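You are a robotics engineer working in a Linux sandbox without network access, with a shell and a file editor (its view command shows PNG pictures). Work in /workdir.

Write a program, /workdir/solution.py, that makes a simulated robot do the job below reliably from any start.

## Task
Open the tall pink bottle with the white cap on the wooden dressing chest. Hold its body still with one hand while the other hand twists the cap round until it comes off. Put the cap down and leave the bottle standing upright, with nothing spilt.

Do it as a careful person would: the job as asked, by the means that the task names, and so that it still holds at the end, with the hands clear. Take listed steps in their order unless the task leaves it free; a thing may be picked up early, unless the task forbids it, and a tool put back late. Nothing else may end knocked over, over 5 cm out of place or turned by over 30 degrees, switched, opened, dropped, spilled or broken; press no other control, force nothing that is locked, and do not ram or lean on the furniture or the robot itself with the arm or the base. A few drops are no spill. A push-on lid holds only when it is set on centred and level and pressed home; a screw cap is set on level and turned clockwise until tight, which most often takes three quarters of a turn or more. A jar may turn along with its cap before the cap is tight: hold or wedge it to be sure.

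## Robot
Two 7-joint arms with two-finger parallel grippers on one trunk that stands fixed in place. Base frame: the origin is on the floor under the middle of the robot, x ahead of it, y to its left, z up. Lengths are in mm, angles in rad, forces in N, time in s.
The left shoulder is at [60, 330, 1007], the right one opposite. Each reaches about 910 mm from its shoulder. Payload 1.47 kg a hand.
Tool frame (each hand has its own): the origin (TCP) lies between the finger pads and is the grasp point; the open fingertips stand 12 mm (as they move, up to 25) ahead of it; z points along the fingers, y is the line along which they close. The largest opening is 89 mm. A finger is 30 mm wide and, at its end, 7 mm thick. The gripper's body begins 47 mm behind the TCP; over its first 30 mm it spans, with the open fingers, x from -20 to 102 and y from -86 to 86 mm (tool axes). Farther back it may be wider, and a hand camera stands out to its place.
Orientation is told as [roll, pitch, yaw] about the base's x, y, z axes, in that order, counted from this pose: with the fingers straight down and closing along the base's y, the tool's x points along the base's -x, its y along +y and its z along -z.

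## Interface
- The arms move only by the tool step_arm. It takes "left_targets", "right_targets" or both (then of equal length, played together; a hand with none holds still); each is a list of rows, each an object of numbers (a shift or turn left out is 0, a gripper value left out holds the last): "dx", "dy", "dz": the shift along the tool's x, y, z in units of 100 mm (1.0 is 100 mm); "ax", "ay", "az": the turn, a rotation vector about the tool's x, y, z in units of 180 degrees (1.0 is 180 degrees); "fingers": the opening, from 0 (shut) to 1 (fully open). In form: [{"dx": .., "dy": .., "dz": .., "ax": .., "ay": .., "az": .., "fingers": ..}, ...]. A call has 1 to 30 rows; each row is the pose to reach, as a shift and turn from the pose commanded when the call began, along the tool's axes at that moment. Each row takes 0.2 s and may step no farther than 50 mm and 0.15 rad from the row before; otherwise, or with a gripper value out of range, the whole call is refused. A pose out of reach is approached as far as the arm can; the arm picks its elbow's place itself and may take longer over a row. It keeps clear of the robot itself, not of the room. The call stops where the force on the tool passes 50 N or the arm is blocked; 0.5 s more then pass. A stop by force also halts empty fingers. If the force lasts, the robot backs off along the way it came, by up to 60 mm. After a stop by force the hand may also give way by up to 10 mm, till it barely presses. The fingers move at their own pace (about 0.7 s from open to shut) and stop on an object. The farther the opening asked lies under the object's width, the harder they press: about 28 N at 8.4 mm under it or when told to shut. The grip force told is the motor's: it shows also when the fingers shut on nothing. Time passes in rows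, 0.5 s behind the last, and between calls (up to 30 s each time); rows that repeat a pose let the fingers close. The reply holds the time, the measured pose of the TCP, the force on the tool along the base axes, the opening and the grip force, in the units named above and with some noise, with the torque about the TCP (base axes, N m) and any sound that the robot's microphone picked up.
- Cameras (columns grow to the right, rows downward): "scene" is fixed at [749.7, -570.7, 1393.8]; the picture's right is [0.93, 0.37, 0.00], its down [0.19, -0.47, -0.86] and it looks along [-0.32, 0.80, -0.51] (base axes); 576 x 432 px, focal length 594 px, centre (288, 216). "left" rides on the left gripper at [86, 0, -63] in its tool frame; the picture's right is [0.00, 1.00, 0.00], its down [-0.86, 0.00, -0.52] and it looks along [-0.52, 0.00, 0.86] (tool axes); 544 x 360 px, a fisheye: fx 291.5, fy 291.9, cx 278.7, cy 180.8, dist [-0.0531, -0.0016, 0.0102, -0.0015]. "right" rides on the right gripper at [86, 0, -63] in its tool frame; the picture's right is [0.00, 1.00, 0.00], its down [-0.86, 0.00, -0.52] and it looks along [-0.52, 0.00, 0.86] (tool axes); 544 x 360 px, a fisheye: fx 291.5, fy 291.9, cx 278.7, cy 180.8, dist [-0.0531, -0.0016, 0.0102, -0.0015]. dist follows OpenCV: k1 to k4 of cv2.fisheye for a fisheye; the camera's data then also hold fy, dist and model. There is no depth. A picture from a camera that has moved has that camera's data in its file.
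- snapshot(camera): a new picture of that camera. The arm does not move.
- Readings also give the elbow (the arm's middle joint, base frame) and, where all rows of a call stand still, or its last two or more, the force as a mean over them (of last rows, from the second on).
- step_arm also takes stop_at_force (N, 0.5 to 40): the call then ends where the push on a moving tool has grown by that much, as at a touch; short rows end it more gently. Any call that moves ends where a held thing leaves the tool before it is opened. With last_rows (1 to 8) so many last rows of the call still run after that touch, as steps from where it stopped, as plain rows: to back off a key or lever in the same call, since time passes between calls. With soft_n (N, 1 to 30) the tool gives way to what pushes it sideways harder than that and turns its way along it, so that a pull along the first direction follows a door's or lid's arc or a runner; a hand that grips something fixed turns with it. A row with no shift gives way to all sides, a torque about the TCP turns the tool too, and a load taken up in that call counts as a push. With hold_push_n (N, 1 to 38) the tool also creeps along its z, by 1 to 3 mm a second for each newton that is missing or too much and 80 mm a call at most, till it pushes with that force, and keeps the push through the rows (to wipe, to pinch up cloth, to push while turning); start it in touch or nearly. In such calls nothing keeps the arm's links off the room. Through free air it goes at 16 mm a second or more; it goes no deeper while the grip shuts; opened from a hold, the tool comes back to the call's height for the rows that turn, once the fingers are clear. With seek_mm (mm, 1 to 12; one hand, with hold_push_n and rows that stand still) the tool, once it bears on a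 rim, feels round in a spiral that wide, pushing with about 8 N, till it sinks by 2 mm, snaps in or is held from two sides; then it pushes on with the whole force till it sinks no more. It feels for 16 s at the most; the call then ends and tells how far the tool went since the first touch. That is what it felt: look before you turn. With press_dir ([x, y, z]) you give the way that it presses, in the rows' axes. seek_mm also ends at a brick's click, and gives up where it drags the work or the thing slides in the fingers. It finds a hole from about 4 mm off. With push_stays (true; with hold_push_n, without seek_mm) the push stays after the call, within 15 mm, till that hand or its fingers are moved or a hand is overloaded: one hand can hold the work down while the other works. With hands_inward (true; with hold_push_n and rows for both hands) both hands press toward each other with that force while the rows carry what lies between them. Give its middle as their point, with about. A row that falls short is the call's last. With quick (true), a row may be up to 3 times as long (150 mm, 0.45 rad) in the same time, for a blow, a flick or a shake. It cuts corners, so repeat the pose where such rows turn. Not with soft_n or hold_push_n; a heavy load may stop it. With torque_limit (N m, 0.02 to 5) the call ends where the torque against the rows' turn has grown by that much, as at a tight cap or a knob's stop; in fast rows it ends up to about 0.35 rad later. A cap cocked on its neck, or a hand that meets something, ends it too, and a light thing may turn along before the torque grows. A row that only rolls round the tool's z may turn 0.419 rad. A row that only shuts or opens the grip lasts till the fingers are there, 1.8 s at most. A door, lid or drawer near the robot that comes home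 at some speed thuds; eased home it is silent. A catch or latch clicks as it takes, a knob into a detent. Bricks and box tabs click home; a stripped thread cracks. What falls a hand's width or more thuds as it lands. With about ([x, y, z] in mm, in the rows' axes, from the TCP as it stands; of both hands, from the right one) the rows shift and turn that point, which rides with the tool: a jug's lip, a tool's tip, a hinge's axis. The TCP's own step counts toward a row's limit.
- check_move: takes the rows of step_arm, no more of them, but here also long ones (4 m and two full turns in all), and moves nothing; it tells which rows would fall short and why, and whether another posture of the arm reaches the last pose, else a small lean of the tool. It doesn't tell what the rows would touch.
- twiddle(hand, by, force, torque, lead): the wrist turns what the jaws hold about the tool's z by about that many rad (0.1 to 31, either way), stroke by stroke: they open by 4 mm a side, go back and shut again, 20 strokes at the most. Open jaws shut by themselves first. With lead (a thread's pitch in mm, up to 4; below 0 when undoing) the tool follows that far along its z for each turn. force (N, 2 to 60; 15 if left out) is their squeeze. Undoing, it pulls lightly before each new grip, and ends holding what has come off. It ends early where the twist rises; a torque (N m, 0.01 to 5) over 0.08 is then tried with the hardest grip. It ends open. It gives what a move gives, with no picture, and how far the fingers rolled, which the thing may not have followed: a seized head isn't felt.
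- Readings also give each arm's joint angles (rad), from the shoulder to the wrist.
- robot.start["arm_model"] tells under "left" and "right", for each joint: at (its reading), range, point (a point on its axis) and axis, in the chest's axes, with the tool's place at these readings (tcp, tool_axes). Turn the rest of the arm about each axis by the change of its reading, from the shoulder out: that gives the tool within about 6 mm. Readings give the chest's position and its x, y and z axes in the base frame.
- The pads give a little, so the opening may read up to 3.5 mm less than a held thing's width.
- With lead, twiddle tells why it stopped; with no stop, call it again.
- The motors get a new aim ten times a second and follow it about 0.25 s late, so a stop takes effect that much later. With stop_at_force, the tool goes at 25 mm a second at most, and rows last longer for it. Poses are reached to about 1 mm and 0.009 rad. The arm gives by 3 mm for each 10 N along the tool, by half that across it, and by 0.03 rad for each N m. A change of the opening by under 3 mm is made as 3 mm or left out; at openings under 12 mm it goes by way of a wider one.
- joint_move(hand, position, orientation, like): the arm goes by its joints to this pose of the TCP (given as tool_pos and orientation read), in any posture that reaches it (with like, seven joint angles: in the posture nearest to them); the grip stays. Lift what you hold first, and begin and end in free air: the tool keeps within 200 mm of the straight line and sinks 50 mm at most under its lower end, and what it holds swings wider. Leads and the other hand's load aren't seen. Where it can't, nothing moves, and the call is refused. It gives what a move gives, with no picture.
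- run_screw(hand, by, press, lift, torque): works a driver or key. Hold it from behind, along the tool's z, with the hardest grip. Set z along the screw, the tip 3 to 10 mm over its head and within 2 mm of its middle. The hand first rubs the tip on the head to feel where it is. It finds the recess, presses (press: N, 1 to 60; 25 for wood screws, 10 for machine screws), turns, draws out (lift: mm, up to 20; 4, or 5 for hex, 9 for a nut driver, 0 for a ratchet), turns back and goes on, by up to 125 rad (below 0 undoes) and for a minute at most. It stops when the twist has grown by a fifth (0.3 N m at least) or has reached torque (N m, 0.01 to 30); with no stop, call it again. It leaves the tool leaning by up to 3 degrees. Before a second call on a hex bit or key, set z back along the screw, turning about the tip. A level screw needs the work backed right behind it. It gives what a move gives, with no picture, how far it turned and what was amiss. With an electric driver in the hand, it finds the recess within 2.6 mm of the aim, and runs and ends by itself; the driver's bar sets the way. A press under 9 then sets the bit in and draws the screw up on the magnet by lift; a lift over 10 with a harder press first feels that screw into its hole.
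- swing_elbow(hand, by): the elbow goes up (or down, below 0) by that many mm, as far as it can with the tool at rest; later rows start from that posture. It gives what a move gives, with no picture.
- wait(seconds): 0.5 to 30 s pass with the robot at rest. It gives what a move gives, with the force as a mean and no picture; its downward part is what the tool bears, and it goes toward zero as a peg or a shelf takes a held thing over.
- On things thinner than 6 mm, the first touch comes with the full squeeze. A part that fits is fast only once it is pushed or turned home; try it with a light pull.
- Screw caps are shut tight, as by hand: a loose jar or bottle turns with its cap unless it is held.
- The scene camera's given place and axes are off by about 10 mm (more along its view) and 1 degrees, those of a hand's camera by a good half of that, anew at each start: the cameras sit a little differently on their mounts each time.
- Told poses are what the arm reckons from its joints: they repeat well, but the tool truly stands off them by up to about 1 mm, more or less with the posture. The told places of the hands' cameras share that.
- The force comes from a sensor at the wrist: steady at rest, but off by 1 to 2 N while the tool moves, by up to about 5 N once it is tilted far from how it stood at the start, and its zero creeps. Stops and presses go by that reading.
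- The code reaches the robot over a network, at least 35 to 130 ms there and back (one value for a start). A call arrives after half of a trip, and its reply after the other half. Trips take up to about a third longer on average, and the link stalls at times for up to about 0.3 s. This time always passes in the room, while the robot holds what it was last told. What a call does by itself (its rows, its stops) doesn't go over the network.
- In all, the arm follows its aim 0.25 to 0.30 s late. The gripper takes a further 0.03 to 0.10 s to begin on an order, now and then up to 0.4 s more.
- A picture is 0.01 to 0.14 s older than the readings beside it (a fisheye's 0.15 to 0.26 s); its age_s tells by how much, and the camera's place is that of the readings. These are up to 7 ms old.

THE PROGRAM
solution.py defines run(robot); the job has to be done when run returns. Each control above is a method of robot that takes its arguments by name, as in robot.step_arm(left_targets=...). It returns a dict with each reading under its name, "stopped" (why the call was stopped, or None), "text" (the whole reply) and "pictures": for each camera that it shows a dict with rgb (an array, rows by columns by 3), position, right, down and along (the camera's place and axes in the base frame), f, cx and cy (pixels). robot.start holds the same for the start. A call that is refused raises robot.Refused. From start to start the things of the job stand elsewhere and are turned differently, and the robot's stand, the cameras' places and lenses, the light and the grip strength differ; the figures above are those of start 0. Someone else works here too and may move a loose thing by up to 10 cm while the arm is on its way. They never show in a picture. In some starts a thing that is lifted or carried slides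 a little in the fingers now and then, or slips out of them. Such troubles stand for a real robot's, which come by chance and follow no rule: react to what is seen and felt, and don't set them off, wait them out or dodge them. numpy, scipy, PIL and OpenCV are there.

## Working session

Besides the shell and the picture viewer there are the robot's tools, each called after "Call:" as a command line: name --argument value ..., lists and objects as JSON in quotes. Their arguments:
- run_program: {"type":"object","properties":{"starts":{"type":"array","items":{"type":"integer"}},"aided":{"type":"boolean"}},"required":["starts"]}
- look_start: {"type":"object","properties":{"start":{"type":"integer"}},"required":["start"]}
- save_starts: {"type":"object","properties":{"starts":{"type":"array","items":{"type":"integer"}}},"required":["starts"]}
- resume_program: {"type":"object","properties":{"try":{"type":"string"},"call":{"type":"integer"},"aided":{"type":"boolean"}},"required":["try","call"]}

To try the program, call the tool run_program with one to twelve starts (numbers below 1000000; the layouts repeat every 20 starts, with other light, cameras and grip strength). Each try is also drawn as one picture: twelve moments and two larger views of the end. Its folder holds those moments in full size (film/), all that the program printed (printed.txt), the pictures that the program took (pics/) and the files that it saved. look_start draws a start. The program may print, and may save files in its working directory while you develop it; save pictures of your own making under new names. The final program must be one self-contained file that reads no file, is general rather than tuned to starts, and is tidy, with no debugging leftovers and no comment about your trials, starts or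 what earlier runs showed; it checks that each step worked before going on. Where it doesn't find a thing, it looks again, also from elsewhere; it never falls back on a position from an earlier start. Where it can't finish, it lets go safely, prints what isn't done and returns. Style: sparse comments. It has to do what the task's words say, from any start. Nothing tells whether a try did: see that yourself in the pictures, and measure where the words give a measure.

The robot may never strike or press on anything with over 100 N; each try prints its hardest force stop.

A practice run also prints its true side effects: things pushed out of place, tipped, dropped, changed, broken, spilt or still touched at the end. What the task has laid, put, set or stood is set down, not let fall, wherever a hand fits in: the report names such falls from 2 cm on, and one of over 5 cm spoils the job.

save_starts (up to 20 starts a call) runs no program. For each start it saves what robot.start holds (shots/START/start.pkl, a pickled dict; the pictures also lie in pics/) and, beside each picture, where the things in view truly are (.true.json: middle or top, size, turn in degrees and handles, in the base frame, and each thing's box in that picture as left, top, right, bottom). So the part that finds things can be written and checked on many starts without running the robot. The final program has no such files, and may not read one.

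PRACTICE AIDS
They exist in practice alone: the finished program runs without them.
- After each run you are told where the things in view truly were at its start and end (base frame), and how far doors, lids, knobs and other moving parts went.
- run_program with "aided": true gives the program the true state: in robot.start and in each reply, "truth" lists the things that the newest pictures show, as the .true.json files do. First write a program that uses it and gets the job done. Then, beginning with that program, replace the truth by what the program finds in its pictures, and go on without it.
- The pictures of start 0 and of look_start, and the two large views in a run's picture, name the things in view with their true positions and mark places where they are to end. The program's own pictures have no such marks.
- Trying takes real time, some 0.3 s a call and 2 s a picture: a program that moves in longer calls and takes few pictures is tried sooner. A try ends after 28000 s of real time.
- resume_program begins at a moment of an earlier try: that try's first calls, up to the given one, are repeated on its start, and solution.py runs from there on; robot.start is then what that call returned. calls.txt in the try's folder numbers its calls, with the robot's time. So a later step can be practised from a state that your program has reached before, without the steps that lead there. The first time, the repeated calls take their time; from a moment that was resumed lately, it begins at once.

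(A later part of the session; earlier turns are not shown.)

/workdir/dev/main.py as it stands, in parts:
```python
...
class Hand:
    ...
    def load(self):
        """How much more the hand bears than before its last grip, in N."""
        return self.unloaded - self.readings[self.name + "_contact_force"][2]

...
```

Call:
run_program --starts '[340,343,353,356]' --aided true

```text
start 340: the program ran to its end; ended at 220 s after 128 calls; force stops 0; side effects: none; picture: runs/017_start340/film.png
truly, at the start (base frame, mm): rose water bottle middle [730.0, 28.0, 864.0], turned 105.0 degrees; comb middle [548.0, 225.0, 802.0], turned -95.0 degrees; laundry door lever middle [331.0, 558.0, 1021.0], turned to -0.0 degrees (shut 0.0, open 40.0); hair dryer middle [741.0, 210.0, 840.0], turned -90.0 degrees; rose water bottle cap middle [730.0, 28.0, 923.0], turned 105.0 degrees; hair dryer switch middle [763.0, 250.0, 845.0], turned to -11.0 degrees (shut -11.0, open 11.0); laundry door middle [619.0, 568.0, 999.0], turned to 92.0 degrees (shut 0.0, open 100.0); stand of gel nail tips middle [588.0, -235.0, 812.0], turned -90.0 degrees
truly, at the end (base frame, mm): rose water bottle middle [731.0, 28.0, 864.0], turned 105.0 degrees; rose water bottle cap middle [659.0, -55.0, 808.0], turned 85.0 degrees; nail polish bottle middle [804.0, -105.0, 835.0], turned -90.0 degrees; lipstick middle [864.0, -75.0, 836.0], turned -90.0 degrees; hair dryer middle [741.0, 210.0, 840.0], turned -90.0 degrees; stand of gel nail tips middle [588.0, -235.0, 812.0], turned -90.0 degrees; nail curing lamp middle [788.0, -235.0, 844.0], turned -90.0 degrees; nail curing lamp start button middle [773.0, -280.0, 890.0], slid to -0.0 (shut 0.0, open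 3.0); hair dryer switch middle [763.0, 250.0, 845.0], turned to -11.0 degrees (shut -11.0, open 11.0); comb middle [548.0, 225.0, 802.0], turned -95.0 degrees; nail curing lamp plug middle [969.0, -215.0, 980.0], turned -90.0 degrees; nail curing lamp cord middle [935.0, -228.0, 846.0]; hair dryer cord middle [922.0, 206.0, 819.0]; dressing chest left top drawer middle [671.0, 217.0, 678.0], slid to 0.0 (shut 0.0, open 351.0); nail curing lamp wall switch middle [968.0, -278.0, 980.0], turned to 11.0 degrees (shut -11.0, open 11.0); hair dryer wall switch middle [968.0, 292.0, 980.0], turned to 11.0 degrees (shut -11.0, open 11.0)
truly, parts that move: laundry door lever turns from 0 (shut) to 40 (open) degrees: -0 at the start, -0 to -0 on the way, -0 at the end; hair dryer switch turns from -11 (shut) to 11 (open) degrees: -11 at the start, -11 to -11 on the way, -11 at the end; laundry door turns from 0 (shut) to 100 (open) degrees: 92 at the start, 92 to 92 on the way, 92 at the end; nail curing lamp start button slides from 0 (shut) to 3 (open) mm: -0 at the start, -0 to -0 on the way, -0 at the end; hair dryer wall switch turns from -11 (shut) to 11 (open) degrees: 11 at the start, 11 to 11 on the way, 11 at the end; dressing chest left top drawer slides from 0 (shut) to 351 (open) mm: 0 at the start, 0 to 0 on the way, 0 at the end; dressing chest right top drawer slides from 0 (shut) to 351 (open) mm: 0 at the start, 0 to 0 on the way, 0 at the end; nail curing lamp wall switch turns from -11 (shut) to 11 (open) degrees: 11 at the start, 11 to 11 on the way, 11 at the end
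inject face_bottle 0 (60, 40)
Looking again: the bottle is not where it was.
inject hold_body 0 (0, 45)
Looking again: the bottle is not where it was.
Done: the cap is off and put down, and the bottle stands upright in its place.

start 343: the program ran to its end; ended at 176 s after 101 calls; force stops 0; side effects: none; picture: runs/017_start343/film.png
truly, at the start (base frame, mm): rose water bottle middle [695.0, 31.0, 864.0], turned -156.0 degrees; laundry door lever middle [381.0, 508.0, 1021.0], turned to -0.0 degrees (shut 0.0, open 40.0); comb middle [598.0, 175.0, 802.0], turned -95.0 degrees; rose water bottle cap middle [695.0, 31.0, 923.0], turned -156.0 degrees; nail polish bottle middle [591.0, -155.0, 835.0], turned -90.0 degrees; lipstick middle [651.0, -125.0, 836.0], turned -90.0 degrees
truly, at the end (base frame, mm): rose water bottle middle [695.0, 31.0, 864.0], turned -159.0 degrees; lipstick middle [651.0, -125.0, 836.0], turned -90.0 degrees; nail polish bottle middle [591.0, -155.0, 835.0], turned -90.0 degrees; rose water bottle cap middle [701.0, -128.0, 808.0], turned -4.0 degrees; comb middle [598.0, 175.0, 802.0], turned -95.0 degrees; hair dryer middle [790.0, 160.0, 840.0], turned -90.0 degrees; hair dryer switch middle [813.0, 200.0, 845.0], turned to -11.0 degrees (shut -11.0, open 11.0); stand of gel nail tips middle [638.0, -285.0, 812.0], turned -90.0 degrees; dressing chest left top drawer middle [721.0, 167.0, 678.0], slid to 0.0 (shut 0.0, open 351.0); nail curing lamp middle [838.0, -285.0, 844.0], turned -90.0 degrees; nail curing lamp start button middle [823.0, -330.0, 890.0], slid to -0.0 (shut 0.0, open 3.0); dressing chest right top drawer middle [721.0, -217.0, 678.0], slid to 0.0 (shut 0.0, open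 351.0); hair dryer cord middle [972.0, 156.0, 819.0]; laundry door middle [669.0, 519.0, 999.0], turned to 92.0 degrees (shut 0.0, open 100.0); laundry door lever middle [381.0, 508.0, 1021.0], turned to -0.0 degrees (shut 0.0, open 40.0)
truly, parts that move: laundry door lever turns from 0 (shut) to 40 (open) degrees: -0 at the start, -0 to -0 on the way, -0 at the end; nail curing lamp start button slides from 0 (shut) to 3 (open) mm: -0 at the start, -0 to -0 on the way, -0 at the end; laundry door turns from 0 (shut) to 100 (open) degrees: 92 at the start, 92 to 92 on the way, 92 at the end; hair dryer switch turns from -11 (shut) to 11 (open) degrees: -11 at the start, -11 to -11 on the way, -11 at the end; dressing chest left top drawer slides from 0 (shut) to 351 (open) mm: 0 at the start, 0 to 0 on the way, 0 at the end; dressing chest right top drawer slides from 0 (shut) to 351 (open) mm: 0 at the start, 0 to 0 on the way, 0 at the end; hair dryer wall switch turns from -11 (shut) to 11 (open) degrees: 11 at the start, 11 to 11 on the way, 11 at the end; nail curing lamp wall switch turns from -11 (shut) to 11 (open) degrees: 11 at the start, 11 to 11 on the way, 11 at the end
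inject face_bottle 0 (-17, -8)
inject hold_body 0 (14, -6)
The bottle stands short of its goal; taking it anew.
Done: the cap is off and put down, and the bottle stands upright in its place.

start 353: the program ran to its end; ended at 104 s after 52 calls; force stops 0; side effects: none; picture: runs/017_start353/film.png
truly, at the start (base frame, mm): rose water bottle middle [562.0, -3.0, 864.0], turned -54.0 degrees; rose water bottle cap middle [562.0, -3.0, 923.0], turned -54.0 degrees; comb middle [598.0, 175.0, 802.0], turned -95.0 degrees; laundry door lever middle [381.0, 508.0, 1021.0], turned to -0.0 degrees (shut 0.0, open 40.0); hair dryer middle [790.0, 160.0, 840.0], turned -90.0 degrees; nail polish bottle middle [678.0, -194.0, 835.0], turned -90.0 degrees; stand of gel nail tips middle [638.0, -285.0, 812.0], turned -90.0 degrees; laundry door middle [669.0, 519.0, 999.0], turned to 92.0 degrees (shut 0.0, open 100.0)
truly, at the end (base frame, mm): rose water bottle middle [561.0, -3.0, 864.0], turned -54.0 degrees; nail polish bottle middle [678.0, -194.0, 835.0], turned -90.0 degrees; comb middle [598.0, 175.0, 802.0], turned -95.0 degrees; lipstick middle [738.0, -164.0, 836.0], turned -90.0 degrees; stand of gel nail tips middle [638.0, -285.0, 812.0], turned -90.0 degrees; hair dryer middle [790.0, 160.0, 840.0], turned -90.0 degrees; rose water bottle cap middle [669.0, -75.0, 808.0], turned -75.0 degrees; nail curing lamp start button middle [823.0, -330.0, 890.0], slid to -0.0 (shut 0.0, open 3.0); laundry door middle [669.0, 519.0, 999.0], turned to 92.0 degrees (shut 0.0, open 100.0); laundry door lever middle [381.0, 508.0, 1021.0], turned to -0.0 degrees (shut 0.0, open 40.0); hair dryer switch middle [813.0, 200.0, 845.0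], turned to -11.0 degrees (shut -11.0, open 11.0)
truly, parts that move: laundry door lever turns from 0 (shut) to 40 (open) degrees: -0 at the start, -0 to -0 on the way, -0 at the end; laundry door turns from 0 (shut) to 100 (open) degrees: 92 at the start, 92 to 92 on the way, 92 at the end; nail curing lamp start button slides from 0 (shut) to 3 (open) mm: -0 at the start, -0 to -0 on the way, -0 at the end; hair dryer switch turns from -11 (shut) to 11 (open) degrees: -11 at the start, -11 to -11 on the way, -11 at the end; dressing chest right top drawer slides from 0 (shut) to 351 (open) mm: 0 at the start, 0 to 0 on the way, 0 at the end; nail curing lamp wall switch turns from -11 (shut) to 11 (open) degrees: 11 at the start, 11 to 11 on the way, 11 at the end; dressing chest left top drawer slides from 0 (shut) to 351 (open) mm: 0 at the start, 0 to 0 on the way, 0 at the end; dressing chest left third drawer slides from 0 (shut) to 351 (open) mm: 0 at the start, 0 to 0 on the way, 0 at the end
inject hold_body 0 (-15, 8)
Done: the cap is off and put down, and the bottle stands upright in its place.

start 356: the program ran to its end; ended at 178 s after 105 calls; force stops 0; side effects: none; picture: runs/017_start356/film.png
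truly, at the start (base frame, mm): rose water bottle middle [783.0, -60.0, 864.0], turned 70.0 degrees; comb middle [648.0, 175.0, 802.0], turned -95.0 degrees; laundry door lever middle [431.0, 508.0, 1021.0], turned to -0.0 degrees (shut 0.0, open 40.0); nail polish bottle middle [650.0, -155.0, 835.0], turned -90.0 degrees
truly, at the end (base frame, mm): rose water bottle middle [783.0, -59.0, 864.0], turned 70.0 degrees; lipstick middle [710.0, -125.0, 836.0], turned -90.0 degrees; nail polish bottle middle [650.0, -155.0, 835.0], turned -90.0 degrees; stand of gel nail tips middle [688.0, -285.0, 812.0], turned -90.0 degrees; rose water bottle cap middle [632.0, -284.0, 808.0], turned 56.0 degrees; nail curing lamp start button middle [873.0, -330.0, 890.0], slid to -0.0 (shut 0.0, open 3.0); nail curing lamp middle [888.0, -285.0, 844.0], turned -90.0 degrees; hair dryer middle [840.0, 160.0, 840.0], turned -90.0 degrees; comb middle [648.0, 175.0, 802.0], turned -95.0 degrees; dressing chest right top drawer middle [771.0, -217.0, 678.0], slid to 0.0 (shut 0.0, open 351.0); hair dryer switch middle [863.0, 200.0, 845.0], turned to -11.0 degrees (shut -11.0, open 11.0); nail curing lamp plug middle [1069.0, -265.0, 980.0], turned -90.0 degrees; nail curing lamp cord middle [1035.0, -278.0, 846.0]; laundry door lever middle [431.0, 508.0, 1021.0], turned to -0.0 degrees (shut 0.0, open 40.0); dressing chest left top drawer middle [771.0, 167.0, 678.0], slid to 0.0 (shut 0.0, open 351.0); nail curing lamp wall switch middle [1068.0, -328.0, 980.0], turned to 11.0 degrees (shut -11.0, open 11.0)
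truly, parts that move: laundry door lever turns from 0 (shut) to 40 (open) degrees: -0 at the start, -0 to -0 on the way, -0 at the end; nail curing lamp start button slides from 0 (shut) to 3 (open) mm: -0 at the start, -0 to -0 on the way, -0 at the end; dressing chest right top drawer slides from 0 (shut) to 351 (open) mm: 0 at the start, 0 to 0 on the way, 0 at the end; hair dryer switch turns from -11 (shut) to 11 (open) degrees: -11 at the start, -11 to -11 on the way, -11 at the end; nail curing lamp wall switch turns from -11 (shut) to 11 (open) degrees: 11 at the start, 11 to 11 on the way, 11 at the end; dressing chest left top drawer slides from 0 (shut) to 351 (open) mm: 0 at the start, 0 to 0 on the way, 0 at the end; dressing chest left third drawer slides from 0 (shut) to 351 (open) mm: 0 at the start, 0 to 0 on the way, 0 at the end; dressing chest right third drawer slides from 0 (shut) to 351 (open) mm: 0 at the start, 0 to 0 on the way, 0 at the end
inject face_bottle 0 (6, -17)
inject hold_body 0 (4, 15)
inject carry_bottle 1 (25, 0)
Looking again: the bottle is not where it was.
Done: the cap is off and put down, and the bottle stands upright in its place.
```

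```bash
cd /workdir/dev; cp main.py ../solution.py; cat > t34.py <<'E'
from show import load
import glob,os,numpy as np
for p in sorted(glob.glob('../runs/008_*')+glob.glob('../runs/01[3567]_*')):
    d=os.path.basename(p);log,notes=load(d)
    free=[bool(o[1]) for j,m,o in notes if m=='way']
    F=max(np.linalg.norm(r[h+'_contact_force']) for n,k,r in log for h in('left','right') if h+'_contact_force' in r)
    tw=[r.get('strokes') for n,k,r in log if n=='twiddle']
    print(d,int(d.split('start')[1])%20,'all free' if all(free) else free,'maxF %.1f'%F,tw)
E
python3 t34.py; for s in 206 208 210 211; do python3 - <<E
import glob,json
print($s,[round(json.load(open(f)).get('position',[0,0,0])[2]) for f in sorted(glob.glob('/workdir/runs/014_start$s/pics/*.json')) if 'true' not in f])
E
done
```

```text
008_start48 8 all free maxF 3.0 [3]
008_start51 11 all free maxF 1.5 [3]
008_start55 15 all free maxF 1.7 [3]
008_start60 0 all free maxF 3.0 [3]
013_start101 1 all free maxF 2.2 [3]
013_start102 2 all free maxF 2.2 [3]
013_start103 3 all free maxF 3.6 [3]
013_start104 4 all free maxF 1.2 [3]
013_start105 5 all free maxF 2.5 [3]
013_start109 9 all free maxF 4.4 [3]
013_start112 12 all free maxF 2.4 [3]
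013_start113 13 all free maxF 1.3 [3]
013_start114 14 all free maxF 6.6 [3]
013_start116 16 all free maxF 1.9 [3]
013_start118 18 all free maxF 2.0 [3]
013_start119 19 all free maxF 3.0 [3]
015_start218 18 all free maxF 2.0 [3]
015_start232 12 all free maxF 3.7 [3]
015_start239 19 all free maxF 1.8 [3]
016_start301 1 all free maxF 3.7 [3]
016_start302 2 all free maxF 2.1 [3]
016_start303 3 all free maxF 3.2 [3]
016_start304 4 all free maxF 3.9 [3]
016_start305 5 all free maxF 2.3 [3]
016_start307 7 all free maxF 7.9 [3]
016_start313 13 all free maxF 2.0 [3]
016_start314 14 all free maxF 2.1 [3]
016_start316 16 all free maxF 3.6 [3]
016_start321 1 all free maxF 4.2 [3]
016_start327 7 all free maxF 4.5 [3]
016_start333 13 all free maxF 1.6 [3]
017_start340 0 all free maxF 4.3 [3]
017_start343 3 all free maxF 5.0 [3]
017_start353 13 all free maxF 1.7 [3]
017_start356 16 all free maxF 3.2 [3]
206 [1217, 1135, 1153, 1310, 1308, 1115, 1070, 1115, 1093, 948, 949, 949, 1064, 1039, 1310, 1309, 1122, 1076, 1122]
208 [1155, 1139, 1189, 1310, 1309, 1116, 1069, 1116, 1093, 948, 949, 949, 1065, 1040, 1310, 1309, 1123, 1077, 1126]
210 [1192, 1147, 1458, 1310, 1309, 1116, 1069, 1116, 1094, 949, 949, 949, 1064, 1040, 1309, 1309, 1123, 1076, 1123]
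211 [1123, 1128, 1192, 1310, 1309, 1115, 1069, 1115, 1094, 948, 949, 949, 1062, 1040, 1310, 1309, 1122, 1076, 1123]
```

View /workdir/runs/014_start208/film.png

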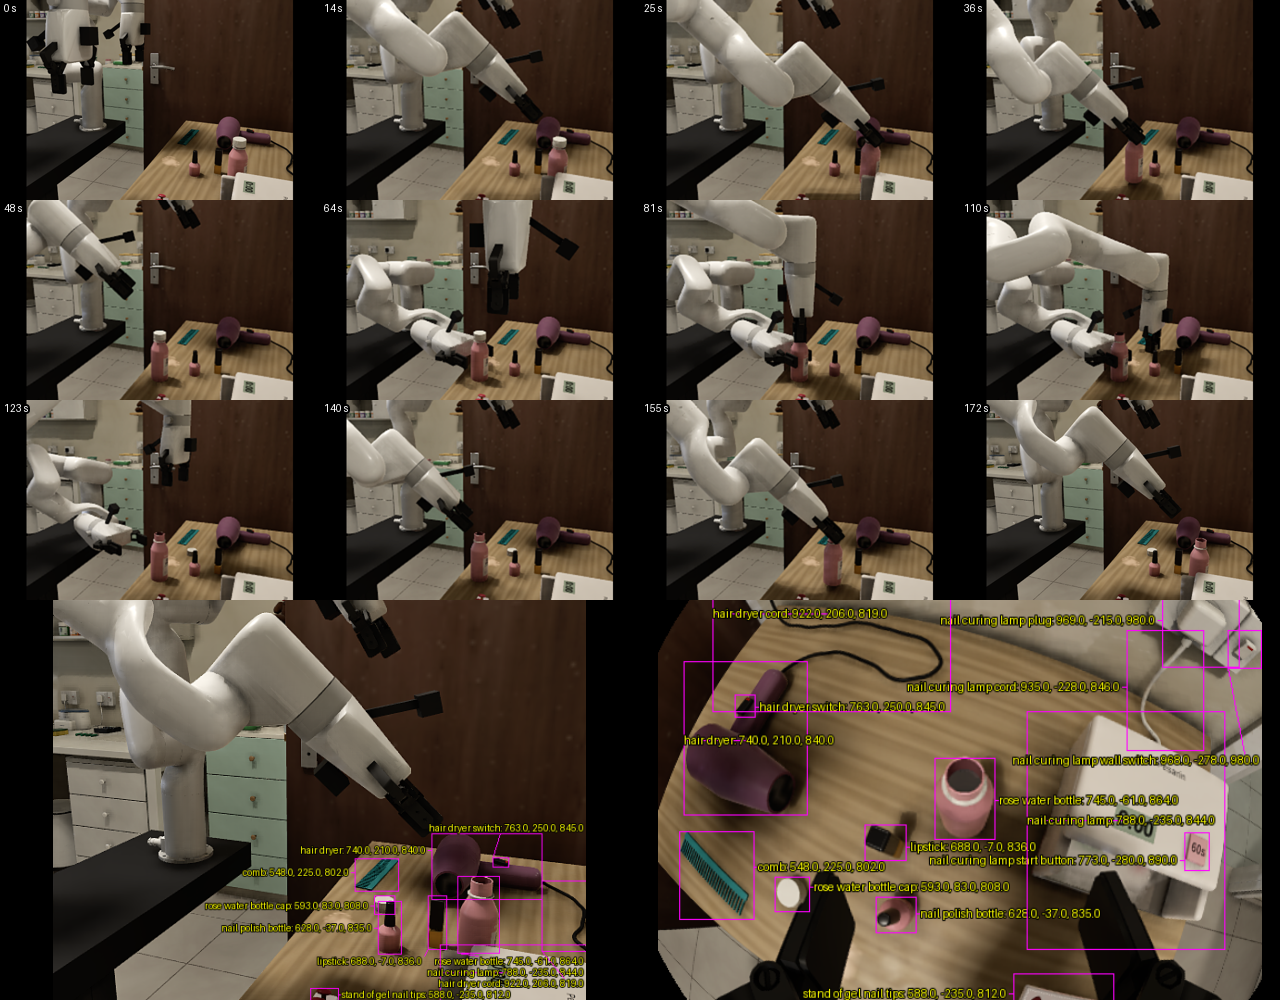

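```bash
cd /workdir; cmp solution.py runs/014_start200/solution.py && echo same; grep -nE "truth|pickle|open\(|start[0-9]|#" solution.py | cut -c1-140
```

```text
same
20:# The bottle's upper end, with heights over its foot, and where a leaning hand takes it.
97:# ---------------------------------------------------------------- cameras
236:# ---------------------------------------------------------------- the bottle
326:# ---------------------------------------------------------------- the chest's top
341:    # Discs (along the fingers, across, radius) that cover the level hand and its way in.
344:    # Discs (toward the camera, across, radius) that cover the upright hand: low down, and up to the bottle's height.
465:# ---------------------------------------------------------------- the hands
598:# ---------------------------------------------------------------- the job
```

Call:
run_program --starts '[5001,5002,5003,5004,5005,5013,5014,5016,7026,7029,7035,7038]' --aided false

```text
start 5001: the program ran to its end; ended at 154 s after 86 calls; force stops 0; side effects: none; picture: runs/018_start5001/film.png
truly, at the start (base frame, mm): rose water bottle middle [576.0, -18.0, 864.0], turned -68.0 degrees; rose water bottle cap middle [576.0, -18.0, 923.0], turned -68.0 degrees; laundry door lever middle [381.0, 458.0, 1021.0], turned to -0.0 degrees (shut 0.0, open 40.0); comb middle [598.0, 125.0, 802.0], turned -95.0 degrees; stand of gel nail tips middle [638.0, -335.0, 812.0], turned -90.0 degrees; nail polish bottle middle [756.0, -205.0, 835.0], turned -90.0 degrees
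truly, at the end (base frame, mm): rose water bottle middle [576.0, -19.0, 864.0], turned -68.0 degrees; rose water bottle cap middle [676.0, -185.0, 808.0], turned -87.0 degrees; comb middle [598.0, 125.0, 802.0], turned -95.0 degrees; nail polish bottle middle [756.0, -205.0, 835.0], turned -90.0 degrees; hair dryer middle [790.0, 110.0, 840.0], turned -90.0 degrees; stand of gel nail tips middle [638.0, -335.0, 812.0], turned -90.0 degrees; lipstick middle [816.0, -175.0, 836.0], turned -90.0 degrees; laundry door middle [669.0, 469.0, 999.0], turned to 92.0 degrees (shut 0.0, open 100.0); laundry door lever middle [381.0, 458.0, 1021.0], turned to -0.0 degrees (shut 0.0, open 40.0); hair dryer switch middle [813.0, 150.0, 845.0], turned to -11.0 degrees (shut -11.0, open 11.0); dressing chest left top drawer middle [721.0, 117.0, 678.0], slid to 0.0 (shut 0.0, open 351.0); dressing chest right top drawer middle [721.0, -267.0, 678.0], slid to 0.0 (shut 0.0, open 351.0)
truly, parts that move: laundry door lever turns from 0 (shut) to 40 (open) degrees: -0 at the start, -0 to -0 on the way, -0 at the end; laundry door turns from 0 (shut) to 100 (open) degrees: 92 at the start, 92 to 92 on the way, 92 at the end; hair dryer switch turns from -11 (shut) to 11 (open) degrees: -11 at the start, -11 to -11 on the way, -11 at the end; dressing chest left top drawer slides from 0 (shut) to 351 (open) mm: 0 at the start, 0 to 0 on the way, 0 at the end; dressing chest right top drawer slides from 0 (shut) to 351 (open) mm: 0 at the start, 0 to 0 on the way, 0 at the end; nail curing lamp start button slides from 0 (shut) to 3 (open) mm: -0 at the start, -0 to -0 on the way, -0 at the end; dressing chest left third drawer slides from 0 (shut) to 351 (open) mm: 0 at the start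, 0 to 0 on the way, 0 at the end; nail curing lamp wall switch turns from -11 (shut) to 11 (open) degrees: 11 at the start, 11 to 11 on the way, 11 at the end
Done: the cap is off and put down, and the bottle stands upright in its place.

start 5002: the program ran to its end; ended at 169 s after 95 calls; force stops 0; side effects: none; picture: runs/018_start5002/film.png
truly, at the start (base frame, mm): rose water bottle middle [659.0, 77.0, 864.0], turned -180.0 degrees; laundry door lever middle [431.0, 558.0, 1021.0], turned to -0.0 degrees (shut 0.0, open 40.0); rose water bottle cap middle [659.0, 77.0, 923.0], turned -180.0 degrees
truly, at the end (base frame, mm): rose water bottle middle [660.0, 77.0, 864.0], turned 177.0 degrees; nail polish bottle middle [728.0, -46.0, 835.0], turned -90.0 degrees; lipstick middle [788.0, -16.0, 836.0], turned -90.0 degrees; comb middle [648.0, 225.0, 802.0], turned -95.0 degrees; rose water bottle cap middle [633.0, -235.0, 808.0], turned 159.0 degrees; hair dryer middle [840.0, 210.0, 840.0], turned -90.0 degrees; stand of gel nail tips middle [688.0, -235.0, 812.0], turned -90.0 degrees; hair dryer switch middle [863.0, 250.0, 845.0], turned to -11.0 degrees (shut -11.0, open 11.0); dressing chest left top drawer middle [771.0, 217.0, 678.0], slid to 0.0 (shut 0.0, open 351.0); dressing chest right top drawer middle [771.0, -167.0, 678.0], slid to 0.0 (shut 0.0, open 351.0); nail curing lamp start button middle [873.0, -280.0, 890.0], slid to -0.0 (shut 0.0, open 3.0); nail curing lamp middle [888.0, -235.0, 844.0], turned -90.0 degrees
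truly, parts that move: laundry door lever turns from 0 (shut) to 40 (open) degrees: -0 at the start, -0 to -0 on the way, -0 at the end; hair dryer switch turns from -11 (shut) to 11 (open) degrees: -11 at the start, -11 to -11 on the way, -11 at the end; dressing chest left top drawer slides from 0 (shut) to 351 (open) mm: 0 at the start, 0 to 0 on the way, 0 at the end; dressing chest right top drawer slides from 0 (shut) to 351 (open) mm: 0 at the start, 0 to 0 on the way, 0 at the end; nail curing lamp start button slides from 0 (shut) to 3 (open) mm: -0 at the start, -0 to -0 on the way, -0 at the end; dressing chest left third drawer slides from 0 (shut) to 351 (open) mm: 0 at the start, 0 to 0 on the way, 0 at the end; dressing chest right third drawer slides from 0 (shut) to 351 (open) mm: 0 at the start, 0 to 0 on the way, 0 at the end; nail curing lamp wall switch turns from -11 (shut) to 11 (open) degrees: 11 at the start, 11 to 11 on the way, 11 at the end
Done: the cap is off and put down, and the bottle stands upright in its place.

start 5003: the program ran to its end; ended at 160 s after 92 calls; force stops 0; side effects: none; picture: runs/018_start5003/film.png
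truly, at the start (base frame, mm): rose water bottle middle [695.0, 31.0, 864.0], turned -156.0 degrees; laundry door lever middle [381.0, 508.0, 1021.0], turned to -0.0 degrees (shut 0.0, open 40.0); nail polish bottle middle [591.0, -155.0, 835.0], turned -90.0 degrees; comb middle [598.0, 175.0, 802.0], turned -95.0 degrees; rose water bottle cap middle [695.0, 31.0, 923.0], turned -156.0 degrees; lipstick middle [651.0, -125.0, 836.0], turned -90.0 degrees
truly, at the end (base frame, mm): rose water bottle middle [695.0, 31.0, 864.0], turned -157.0 degrees; lipstick middle [651.0, -125.0, 836.0], turned -90.0 degrees; nail polish bottle middle [591.0, -155.0, 835.0], turned -90.0 degrees; rose water bottle cap middle [704.0, -128.0, 808.0], turned -7.0 degrees; comb middle [598.0, 175.0, 802.0], turned -95.0 degrees; hair dryer middle [791.0, 160.0, 840.0], turned -90.0 degrees; hair dryer switch middle [813.0, 200.0, 845.0], turned to -11.0 degrees (shut -11.0, open 11.0); stand of gel nail tips middle [638.0, -285.0, 812.0], turned -90.0 degrees; dressing chest left top drawer middle [721.0, 167.0, 678.0], slid to 0.0 (shut 0.0, open 351.0); nail curing lamp middle [838.0, -285.0, 844.0], turned -90.0 degrees; nail curing lamp start button middle [823.0, -330.0, 890.0], slid to -0.0 (shut 0.0, open 3.0); dressing chest right top drawer middle [721.0, -217.0, 678.0], slid to 0.0 (shut 0.0, open 351.0); hair dryer cord middle [972.0, 156.0, 819.0]; laundry door middle [669.0, 518.0, 999.0], turned to 92.0 degrees (shut 0.0, open 100.0); laundry door lever middle [381.0, 508.0, 1021.0], turned to -0.0 degrees (shut 0.0, open 40.0)
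truly, parts that move: laundry door lever turns from 0 (shut) to 40 (open) degrees: -0 at the start, -0 to -0 on the way, -0 at the end; nail curing lamp start button slides from 0 (shut) to 3 (open) mm: -0 at the start, -0 to -0 on the way, -0 at the end; laundry door turns from 0 (shut) to 100 (open) degrees: 92 at the start, 92 to 92 on the way, 92 at the end; hair dryer switch turns from -11 (shut) to 11 (open) degrees: -11 at the start, -11 to -11 on the way, -11 at the end; dressing chest left top drawer slides from 0 (shut) to 351 (open) mm: 0 at the start, 0 to 0 on the way, 0 at the end; dressing chest right top drawer slides from 0 (shut) to 351 (open) mm: 0 at the start, 0 to 0 on the way, 0 at the end; hair dryer wall switch turns from -11 (shut) to 11 (open) degrees: 11 at the start, 11 to 11 on the way, 11 at the end; dressing chest left third drawer slides from 0 (shut) to 351 (open) mm: 0 at the start, 0 to 0 on the way, 0 at the end
Done: the cap is off and put down, and the bottle stands upright in its place.

start 5004: the program ran to its end; ended at 98 s after 51 calls; force stops 0; side effects: none; picture: runs/018_start5004/film.png
truly, at the start (base frame, mm): rose water bottle middle [645.0, -123.0, 864.0], turned -89.0 degrees; rose water bottle cap middle [645.0, -123.0, 923.0], turned -89.0 degrees; comb middle [648.0, 175.0, 802.0], turned -95.0 degrees
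truly, at the end (base frame, mm): rose water bottle middle [644.0, -123.0, 864.0], turned -90.0 degrees; rose water bottle cap middle [635.0, -252.0, 808.0], turned -110.0 degrees; comb middle [648.0, 175.0, 802.0], turned -95.0 degrees; laundry door lever middle [431.0, 508.0, 1021.0], turned to -0.0 degrees (shut 0.0, open 40.0); stand of gel nail tips middle [688.0, -285.0, 812.0], turned -90.0 degrees; hair dryer middle [841.0, 160.0, 840.0], turned -90.0 degrees
truly, parts that move: laundry door lever turns from 0 (shut) to 40 (open) degrees: -0 at the start, -0 to -0 on the way, -0 at the end; nail curing lamp start button slides from 0 (shut) to 3 (open) mm: -0 at the start, -0 to -0 on the way, -0 at the end; dressing chest right top drawer slides from 0 (shut) to 351 (open) mm: 0 at the start, 0 to 0 on the way, 0 at the end; nail curing lamp wall switch turns from -11 (shut) to 11 (open) degrees: 11 at the start, 11 to 11 on the way, 11 at the end; hair dryer switch turns from -11 (shut) to 11 (open) degrees: -11 at the start, -11 to -11 on the way, -11 at the end; dressing chest left top drawer slides from 0 (shut) to 351 (open) mm: 0 at the start, 0 to 0 on the way, 0 at the end; dressing chest right third drawer slides from 0 (shut) to 351 (open) mm: 0 at the start, 0 to 0 on the way, 0 at the end
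Done: the cap is off and put down, and the bottle stands upright in its place.

start 5005: the program ran to its end; ended at 153 s after 84 calls; force stops 0; side effects: none; picture: runs/018_start5005/film.png
truly, at the start (base frame, mm): rose water bottle middle [675.0, -8.0, 864.0], turned 59.0 degrees; laundry door lever middle [431.0, 508.0, 1021.0], turned to -0.0 degrees (shut 0.0, open 40.0); rose water bottle cap middle [675.0, -8.0, 923.0], turned 59.0 degrees
truly, at the end (base frame, mm): rose water bottle middle [675.0, -8.0, 864.0], turned 59.0 degrees; nail polish bottle middle [728.0, -88.0, 835.0], turned -90.0 degrees; rose water bottle cap middle [637.0, -172.0, 808.0], turned 8.0 degrees; lipstick middle [788.0, -58.0, 836.0], turned -90.0 degrees; comb middle [648.0, 175.0, 802.0], turned -95.0 degrees; stand of gel nail tips middle [688.0, -285.0, 812.0], turned -90.0 degrees; hair dryer middle [840.0, 160.0, 840.0], turned -90.0 degrees; hair dryer switch middle [863.0, 200.0, 845.0], turned to -11.0 degrees (shut -11.0, open 11.0); nail curing lamp start button middle [873.0, -330.0, 890.0], slid to -0.0 (shut 0.0, open 3.0); dressing chest right top drawer middle [771.0, -217.0, 678.0], slid to 0.0 (shut 0.0, open 351.0); nail curing lamp middle [888.0, -285.0, 844.0], turned -90.0 degrees; laundry door lever middle [431.0, 508.0, 1021.0], turned to -0.0 degrees (shut 0.0, open 40.0); dressing chest left top drawer middle [771.0, 167.0, 678.0], slid to 0.0 (shut 0.0, open 351.0)
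truly, parts that move: laundry door lever turns from 0 (shut) to 40 (open) degrees: -0 at the start, -0 to -0 on the way, -0 at the end; hair dryer switch turns from -11 (shut) to 11 (open) degrees: -11 at the start, -11 to -11 on the way, -11 at the end; dressing chest right top drawer slides from 0 (shut) to 351 (open) mm: 0 at the start, 0 to 0 on the way, 0 at the end; nail curing lamp start button slides from 0 (shut) to 3 (open) mm: -0 at the start, -0 to -0 on the way, -0 at the end; dressing chest left top drawer slides from 0 (shut) to 351 (open) mm: 0 at the start, 0 to 0 on the way, 0 at the end; nail curing lamp wall switch turns from -11 (shut) to 11 (open) degrees: 11 at the start, 11 to 11 on the way, 11 at the end; dressing chest left third drawer slides from 0 (shut) to 351 (open) mm: 0 at the start, 0 to 0 on the way, 0 at the end; dressing chest right third drawer slides from 0 (shut) to 351 (open) mm: 0 at the start, 0 to 0 on the way, 0 at the end
Done: the cap is off and put down, and the bottle stands upright in its place.

start 5013: the program ran to its end; ended at 101 s after 52 calls; force stops 0; side effects: none; picture: runs/018_start5013/film.png
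truly, at the start (base frame, mm): rose water bottle middle [562.0, -3.0, 864.0], turned -54.0 degrees; rose water bottle cap middle [562.0, -3.0, 923.0], turned -54.0 degrees; laundry door lever middle [381.0, 508.0, 1021.0], turned to -0.0 degrees (shut 0.0, open 40.0); comb middle [598.0, 175.0, 802.0], turned -95.0 degrees; laundry door middle [669.0, 519.0, 999.0], turned to 92.0 degrees (shut 0.0, open 100.0); nail polish bottle middle [678.0, -194.0, 835.0], turned -90.0 degrees; hair dryer middle [790.0, 160.0, 840.0], turned -90.0 degrees; stand of gel nail tips middle [638.0, -285.0, 812.0], turned -90.0 degrees; lipstick middle [738.0, -164.0, 836.0], turned -90.0 degrees
truly, at the end (base frame, mm): rose water bottle middle [562.0, -3.0, 864.0], turned -55.0 degrees; nail polish bottle middle [678.0, -194.0, 835.0], turned -90.0 degrees; comb middle [598.0, 175.0, 802.0], turned -95.0 degrees; lipstick middle [738.0, -164.0, 836.0], turned -90.0 degrees; rose water bottle cap middle [641.0, -83.0, 808.0], turned -75.0 degrees; stand of gel nail tips middle [638.0, -285.0, 812.0], turned -90.0 degrees; hair dryer middle [790.0, 160.0, 840.0], turned -90.0 degrees; nail curing lamp start button middle [823.0, -330.0, 890.0], slid to -0.0 (shut 0.0, open 3.0); laundry door middle [669.0, 519.0, 999.0], turned to 92.0 degrees (shut 0.0, open 100.0); laundry door lever middle [381.0, 508.0, 1021.0], turned to -0.0 degrees (shut 0.0, open 40.0); hair dryer switch middle [813.0, 200.0, 845.0], turned to -11.0 degrees (shut -11.0, open 11.0)
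truly, parts that move: laundry door lever turns from 0 (shut) to 40 (open) degrees: -0 at the start, -0 to -0 on the way, -0 at the end; laundry door turns from 0 (shut) to 100 (open) degrees: 92 at the start, 92 to 92 on the way, 92 at the end; nail curing lamp start button slides from 0 (shut) to 3 (open) mm: -0 at the start, -0 to -0 on the way, -0 at the end; hair dryer switch turns from -11 (shut) to 11 (open) degrees: -11 at the start, -11 to -11 on the way, -11 at the end; dressing chest right top drawer slides from 0 (shut) to 351 (open) mm: 0 at the start, 0 to 0 on the way, 0 at the end; nail curing lamp wall switch turns from -11 (shut) to 11 (open) degrees: 11 at the start, 11 to 11 on the way, 11 at the end; dressing chest left top drawer slides from 0 (shut) to 351 (open) mm: 0 at the start, 0 to 0 on the way, 0 at the end; dressing chest left third drawer slides from 0 (shut) to 351 (open) mm: 0 at the start, 0 to 0 on the way, 0 at the end
Done: the cap is off and put down, and the bottle stands upright in its place.

start 5014: the program ran to its end; ended at 148 s after 85 calls; force stops 0; side effects: none; picture: runs/018_start5014/film.png
truly, at the start (base frame, mm): rose water bottle middle [669.0, -13.0, 864.0], turned 133.0 degrees; rose water bottle cap middle [669.0, -13.0, 923.0], turned 133.0 degrees; comb middle [598.0, 225.0, 802.0], turned -95.0 degrees; nail polish bottle middle [648.0, -105.0, 835.0], turned -90.0 degrees; stand of gel nail tips middle [638.0, -235.0, 812.0], turned -90.0 degrees; laundry door lever middle [381.0, 558.0, 1021.0], turned to -0.0 degrees (shut 0.0, open 40.0)
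truly, at the end (base frame, mm): rose water bottle middle [670.0, -13.0, 864.0], turned 134.0 degrees; nail polish bottle middle [648.0, -105.0, 835.0], turned -90.0 degrees; lipstick middle [708.0, -75.0, 836.0], turned -90.0 degrees; rose water bottle cap middle [584.0, -161.0, 808.0], turned 98.0 degrees; stand of gel nail tips middle [638.0, -235.0, 812.0], turned -90.0 degrees; nail curing lamp start button middle [823.0, -280.0, 890.0], slid to -0.0 (shut 0.0, open 3.0); comb middle [598.0, 225.0, 802.0], turned -95.0 degrees; nail curing lamp middle [838.0, -235.0, 844.0], turned -90.0 degrees; hair dryer middle [790.0, 210.0, 840.0], turned -90.0 degrees; dressing chest right top drawer middle [721.0, -167.0, 678.0], slid to 0.0 (shut 0.0, open 351.0); hair dryer switch middle [813.0, 250.0, 845.0], turned to -11.0 degrees (shut -11.0, open 11.0); nail curing lamp plug middle [1019.0, -215.0, 980.0], turned -90.0 degrees; dressing chest left top drawer middle [721.0, 217.0, 678.0], slid to 0.0 (shut 0.0, open 351.0)
truly, parts that move: laundry door lever turns from 0 (shut) to 40 (open) degrees: -0 at the start, -0 to -0 on the way, -0 at the end; nail curing lamp start button slides from 0 (shut) to 3 (open) mm: -0 at the start, -0 to -0 on the way, -0 at the end; dressing chest right top drawer slides from 0 (shut) to 351 (open) mm: 0 at the start, 0 to 0 on the way, 0 at the end; hair dryer switch turns from -11 (shut) to 11 (open) degrees: -11 at the start, -11 to -11 on the way, -11 at the end; dressing chest left top drawer slides from 0 (shut) to 351 (open) mm: 0 at the start, 0 to 0 on the way, 0 at the end; nail curing lamp wall switch turns from -11 (shut) to 11 (open) degrees: 11 at the start, 11 to 11 on the way, 11 at the end; dressing chest right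 third drawer slides from 0 (shut) to 351 (open) mm: 0 at the start, 0 to 0 on the way, 0 at the end; dressing chest left third drawer slides from 0 (shut) to 351 (open) mm: 0 at the start, 0 to 0 on the way, 0 at the end
Done: the cap is off and put down, and the bottle stands upright in its place.

start 5016: the program ran to its end; ended at 158 s after 90 calls; force stops 0; side effects: none; picture: runs/018_start5016/film.png
truly, at the start (base frame, mm): rose water bottle middle [783.0, -60.0, 864.0], turned 70.0 degrees; laundry door lever middle [431.0, 508.0, 1021.0], turned to -0.0 degrees (shut 0.0, open 40.0); comb middle [648.0, 175.0, 802.0], turned -95.0 degrees; nail polish bottle middle [650.0, -155.0, 835.0], turned -90.0 degrees; hair dryer middle [841.0, 160.0, 840.0], turned -90.0 degrees
truly, at the end (base frame, mm): rose water bottle middle [784.0, -60.0, 864.0], turned 70.0 degrees; lipstick middle [710.0, -125.0, 836.0], turned -90.0 degrees; nail polish bottle middle [650.0, -155.0, 835.0], turned -90.0 degrees; stand of gel nail tips middle [688.0, -285.0, 812.0], turned -90.0 degrees; rose water bottle cap middle [632.0, -277.0, 808.0], turned 53.0 degrees; nail curing lamp start button middle [873.0, -330.0, 890.0], slid to -0.0 (shut 0.0, open 3.0); nail curing lamp middle [888.0, -285.0, 844.0], turned -90.0 degrees; hair dryer middle [841.0, 160.0, 840.0], turned -90.0 degrees; comb middle [648.0, 175.0, 802.0], turned -95.0 degrees; dressing chest right top drawer middle [771.0, -217.0, 678.0], slid to 0.0 (shut 0.0, open 351.0); hair dryer switch middle [863.0, 200.0, 845.0], turned to -11.0 degrees (shut -11.0, open 11.0); nail curing lamp plug middle [1069.0, -265.0, 980.0], turned -90.0 degrees; nail curing lamp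 cord middle [1035.0, -278.0, 846.0]; laundry door lever middle [431.0, 508.0, 1021.0], turned to -0.0 degrees (shut 0.0, open 40.0); dressing chest left top drawer middle [771.0, 167.0, 678.0], slid to 0.0 (shut 0.0, open 351.0); nail curing lamp wall switch middle [1068.0, -328.0, 980.0], turned to 11.0 degrees (shut -11.0, open 11.0)
truly, parts that move: laundry door lever turns from 0 (shut) to 40 (open) degrees: -0 at the start, -0 to -0 on the way, -0 at the end; nail curing lamp start button slides from 0 (shut) to 3 (open) mm: -0 at the start, -0 to -0 on the way, -0 at the end; dressing chest right top drawer slides from 0 (shut) to 351 (open) mm: 0 at the start, 0 to 0 on the way, 0 at the end; hair dryer switch turns from -11 (shut) to 11 (open) degrees: -11 at the start, -11 to -11 on the way, -11 at the end; dressing chest left top drawer slides from 0 (shut) to 351 (open) mm: 0 at the start, 0 to 0 on the way, 0 at the end; nail curing lamp wall switch turns from -11 (shut) to 11 (open) degrees: 11 at the start, 11 to 11 on the way, 11 at the end; dressing chest left third drawer slides from 0 (shut) to 351 (open) mm: 0 at the start, 0 to 0 on the way, 0 at the end; dressing chest right third drawer slides from 0 (shut) to 351 (open) mm: 0 at the start, 0 to 0 on the way, 0 at the end
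Done: the cap is off and put down, and the bottle stands upright in its place.

start 7026: the program ran to its end; ended at 176 s after 96 calls; force stops 0; side effects: none; picture: runs/018_start7026/film.png
truly, at the start (base frame, mm): rose water bottle middle [731.0, 74.0, 864.0], turned -104.0 degrees; comb middle [548.0, 225.0, 802.0], turned -95.0 degrees; laundry door lever middle [331.0, 558.0, 1021.0], turned to -0.0 degrees (shut 0.0, open 40.0); nail polish bottle middle [628.0, -38.0, 835.0], turned -90.0 degrees; rose water bottle cap middle [731.0, 74.0, 923.0], turned -104.0 degrees; stand of gel nail tips middle [588.0, -235.0, 812.0], turned -90.0 degrees; hair dryer middle [741.0, 210.0, 840.0], turned -90.0 degrees
truly, at the end (base frame, mm): rose water bottle middle [732.0, 74.0, 864.0], turned -104.0 degrees; lipstick middle [688.0, -8.0, 836.0], turned -90.0 degrees; nail polish bottle middle [628.0, -38.0, 835.0], turned -90.0 degrees; rose water bottle cap middle [663.0, -131.0, 808.0], turned -154.0 degrees; hair dryer middle [741.0, 210.0, 840.0], turned -90.0 degrees; hair dryer switch middle [763.0, 250.0, 845.0], turned to -11.0 degrees (shut -11.0, open 11.0); comb middle [548.0, 225.0, 802.0], turned -95.0 degrees; nail curing lamp middle [788.0, -235.0, 844.0], turned -90.0 degrees; stand of gel nail tips middle [588.0, -235.0, 812.0], turned -90.0 degrees; nail curing lamp start button middle [773.0, -280.0, 890.0], slid to -0.0 (shut 0.0, open 3.0); hair dryer cord middle [922.0, 206.0, 819.0]; nail curing lamp plug middle [969.0, -215.0, 980.0], turned -90.0 degrees; hair dryer wall switch middle [968.0, 292.0, 980.0], turned to 11.0 degrees (shut -11.0, open 11.0); nail curing lamp cord middle [935.0, -228.0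, 846.0]; nail curing lamp wall switch middle [968.0, -278.0, 980.0], turned to 11.0 degrees (shut -11.0, open 11.0); hair dryer plug middle [969.0, 355.0, 980.0], turned -90.0 degrees
truly, parts that move: laundry door lever turns from 0 (shut) to 40 (open) degrees: -0 at the start, -0 to -0 on the way, -0 at the end; nail curing lamp start button slides from 0 (shut) to 3 (open) mm: -0 at the start, -0 to -0 on the way, -0 at the end; hair dryer switch turns from -11 (shut) to 11 (open) degrees: -11 at the start, -11 to -11 on the way, -11 at the end; dressing chest left top drawer slides from 0 (shut) to 351 (open) mm: 0 at the start, 0 to 0 on the way, 0 at the end; dressing chest right top drawer slides from 0 (shut) to 351 (open) mm: 0 at the start, 0 to 0 on the way, 0 at the end; hair dryer wall switch turns from -11 (shut) to 11 (open) degrees: 11 at the start, 11 to 11 on the way, 11 at the end; nail curing lamp wall switch turns from -11 (shut) to 11 (open) degrees: 11 at the start, 11 to 11 on the way, 11 at the end; dressing chest left third drawer slides from 0 (shut) to 351 (open) mm: 0 at the start, 0 to 0 on the way, 0 at the end
Done: the cap is off and put down, and the bottle stands upright in its place.

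start 7029: the program ran to its end; ended at 168 s after 95 calls; force stops 0; side effects: none; picture: runs/018_start7029/film.png
truly, at the start (base frame, mm): rose water bottle middle [809.0, -66.0, 864.0], turned 56.0 degrees; nail polish bottle middle [643.0, -105.0, 835.0], turned -90.0 degrees; stand of gel nail tips middle [688.0, -235.0, 812.0], turned -90.0 degrees; lipstick middle [703.0, -75.0, 836.0], turned -90.0 degrees; laundry door lever middle [431.0, 558.0, 1021.0], turned to -0.0 degrees (shut 0.0, open 40.0)
truly, at the end (base frame, mm): rose water bottle middle [809.0, -65.0, 864.0], turned 56.0 degrees; lipstick middle [703.0, -75.0, 836.0], turned -90.0 degrees; nail polish bottle middle [643.0, -105.0, 835.0], turned -90.0 degrees; stand of gel nail tips middle [688.0, -235.0, 812.0], turned -90.0 degrees; nail curing lamp start button middle [873.0, -280.0, 890.0], slid to -0.0 (shut 0.0, open 3.0); rose water bottle cap middle [633.0, -244.0, 808.0], turned 35.0 degrees; nail curing lamp middle [888.0, -235.0, 844.0], turned -90.0 degrees; dressing chest right top drawer middle [771.0, -167.0, 678.0], slid to 0.0 (shut 0.0, open 351.0); nail curing lamp plug middle [1069.0, -215.0, 980.0], turned -90.0 degrees; nail curing lamp cord middle [1035.0, -228.0, 846.0]; hair dryer middle [840.0, 210.0, 840.0], turned -90.0 degrees; nail curing lamp wall switch middle [1068.0, -278.0, 980.0], turned to 11.0 degrees (shut -11.0, open 11.0); comb middle [648.0, 225.0, 802.0], turned -95.0 degrees; hair dryer switch middle [863.0, 250.0, 845.0], turned to -11.0 degrees (shut -11.0, open 11.0)
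truly, parts that move: laundry door lever turns from 0 (shut) to 40 (open) degrees: -0 at the start, -0 to -0 on the way, -0 at the end; nail curing lamp start button slides from 0 (shut) to 3 (open) mm: -0 at the start, -0 to -0 on the way, -0 at the end; dressing chest right top drawer slides from 0 (shut) to 351 (open) mm: 0 at the start, 0 to 0 on the way, 0 at the end; nail curing lamp wall switch turns from -11 (shut) to 11 (open) degrees: 11 at the start, 11 to 11 on the way, 11 at the end; hair dryer switch turns from -11 (shut) to 11 (open) degrees: -11 at the start, -11 to -11 on the way, -11 at the end; dressing chest left top drawer slides from 0 (shut) to 351 (open) mm: 0 at the start, 0 to 0 on the way, 0 at the end; dressing chest right third drawer slides from 0 (shut) to 351 (open) mm: 0 at the start, 0 to 0 on the way, 0 at the end; dressing chest left third drawer slides from 0 (shut) to 351 (open) mm: 0 at the start, 0 to 0 on the way, 0 at the end
Done: the cap is off and put down, and the bottle stands upright in its place.

start 7035: the program ran to its end; ended at 186 s after 101 calls; force stops 0; side effects: none; picture: runs/018_start7035/film.png
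truly, at the start (base frame, mm): rose water bottle middle [701.0, 147.0, 864.0], turned -3.0 degrees; laundry door lever middle [431.0, 558.0, 1021.0], turned to -0.0 degrees (shut 0.0, open 40.0); rose water bottle cap middle [701.0, 147.0, 923.0], turned -3.0 degrees
truly, at the end (base frame, mm): rose water bottle middle [700.0, 148.0, 864.0], turned -8.0 degrees; comb middle [648.0, 225.0, 802.0], turned -95.0 degrees; hair dryer middle [840.0, 210.0, 840.0], turned -90.0 degrees; nail polish bottle middle [767.0, -105.0, 835.0], turned -90.0 degrees; lipstick middle [827.0, -75.0, 836.0], turned -90.0 degrees; hair dryer switch middle [863.0, 250.0, 845.0], turned to -11.0 degrees (shut -11.0, open 11.0); dressing chest left top drawer middle [771.0, 217.0, 678.0], slid to 0.0 (shut 0.0, open 351.0); rose water bottle cap middle [634.0, -236.0, 808.0], turned -23.0 degrees; stand of gel nail tips middle [688.0, -235.0, 812.0], turned -90.0 degrees; hair dryer cord middle [1022.0, 206.0, 819.0]
truly, parts that move: laundry door lever turns from 0 (shut) to 40 (open) degrees: -0 at the start, -0 to -0 on the way, -0 at the end; hair dryer switch turns from -11 (shut) to 11 (open) degrees: -11 at the start, -11 to -11 on the way, -11 at the end; dressing chest left top drawer slides from 0 (shut) to 351 (open) mm: 0 at the start, 0 to 0 on the way, 0 at the end; dressing chest right top drawer slides from 0 (shut) to 351 (open) mm: 0 at the start, 0 to 0 on the way, 0 at the end; hair dryer wall switch turns from -11 (shut) to 11 (open) degrees: 11 at the start, 11 to 11 on the way, 11 at the end; laundry door turns from 0 (shut) to 100 (open) degrees: 92 at the start, 92 to 92 on the way, 92 at the end; nail curing lamp start button slides from 0 (shut) to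 3 (open) mm: -0 at the start, -0 to -0 on the way, -0 at the end; dressing chest right third drawer slides from 0 (shut) to 351 (open) mm: 0 at the start, 0 to 0 on the way, 0 at the end
Done: the cap is off and put down, and the bottle stands upright in its place.

start 7038: the program ran to its end; ended at 198 s after 112 calls; force stops 0; side effects: none; picture: runs/018_start7038/film.png
truly, at the start (base frame, mm): rose water bottle middle [698.0, -289.0, 864.0], turned 178.0 degrees; comb middle [598.0, 125.0, 802.0], turned -95.0 degrees; rose water bottle cap middle [698.0, -289.0, 923.0], turned 178.0 degrees; stand of gel nail tips middle [638.0, -335.0, 812.0], turned -90.0 degrees; hair dryer middle [791.0, 110.0, 840.0], turned -90.0 degrees; nail polish bottle middle [714.0, -205.0, 835.0], turned -90.0 degrees; lipstick middle [774.0, -175.0, 836.0], turned -90.0 degrees; hair dryer switch middle [813.0, 150.0, 845.0], turned to -11.0 degrees (shut -11.0, open 11.0)
truly, at the end (base frame, mm): rose water bottle middle [697.0, -289.0, 864.0], turned 176.0 degrees; rose water bottle cap middle [591.0, -252.0, 808.0], turned 129.0 degrees; stand of gel nail tips middle [638.0, -335.0, 812.0], turned -90.0 degrees; nail polish bottle middle [714.0, -205.0, 835.0], turned -90.0 degrees; nail curing lamp start button middle [823.0, -380.0, 890.0], slid to -0.0 (shut 0.0, open 3.0); lipstick middle [774.0, -175.0, 836.0], turned -90.0 degrees; nail curing lamp middle [838.0, -335.0, 844.0], turned -90.0 degrees; dressing chest right top drawer middle [721.0, -267.0, 678.0], slid to 0.0 (shut 0.0, open 351.0); nail curing lamp plug middle [1019.0, -315.0, 980.0], turned -90.0 degrees; laundry door middle [669.0, 468.0, 999.0], turned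 to 92.0 degrees (shut 0.0, open 100.0); laundry door lever middle [381.0, 458.0, 1021.0], turned to -0.0 degrees (shut 0.0, open 40.0); nail curing lamp cord middle [985.0, -328.0, 846.0]; comb middle [598.0, 125.0, 802.0], turned -95.0 degrees; nail curing lamp wall switch middle [1018.0, -378.0, 980.0], turned to 11.0 degrees (shut -11.0, open 11.0); hair dryer middle [791.0, 110.0, 840.0], turned -90.0 degrees; hair dryer switch middle [813.0, 150.0, 845.0], turned to -11.0 degrees (shut -11.0, open 11.0)
truly, parts that move: hair dryer switch turns from -11 (shut) to 11 (open) degrees: -11 at the start, -11 to -11 on the way, -11 at the end; laundry door turns from 0 (shut) to 100 (open) degrees: 92 at the start, 92 to 92 on the way, 92 at the end; laundry door lever turns from 0 (shut) to 40 (open) degrees: -0 at the start, -0 to -0 on the way, -0 at the end; nail curing lamp start button slides from 0 (shut) to 3 (open) mm: -0 at the start, -0 to -0 on the way, -0 at the end; dressing chest right top drawer slides from 0 (shut) to 351 (open) mm: 0 at the start, 0 to 0 on the way, 0 at the end; nail curing lamp wall switch turns from -11 (shut) to 11 (open) degrees: 11 at the start, 11 to 11 on the way, 11 at the end; dressing chest right third drawer slides from 0 (shut) to 351 (open) mm: 0 at the start, 0 to 0 on the way, 0 at the end; dressing chest left top drawer slides from 0 (shut) to 351 (open) mm: 0 at the start, 0 to 0 on the way, 0 at the end
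The bottle stands short of its goal; taking it anew.
Done: the cap is off and put down, and the bottle stands upright in its place.
```

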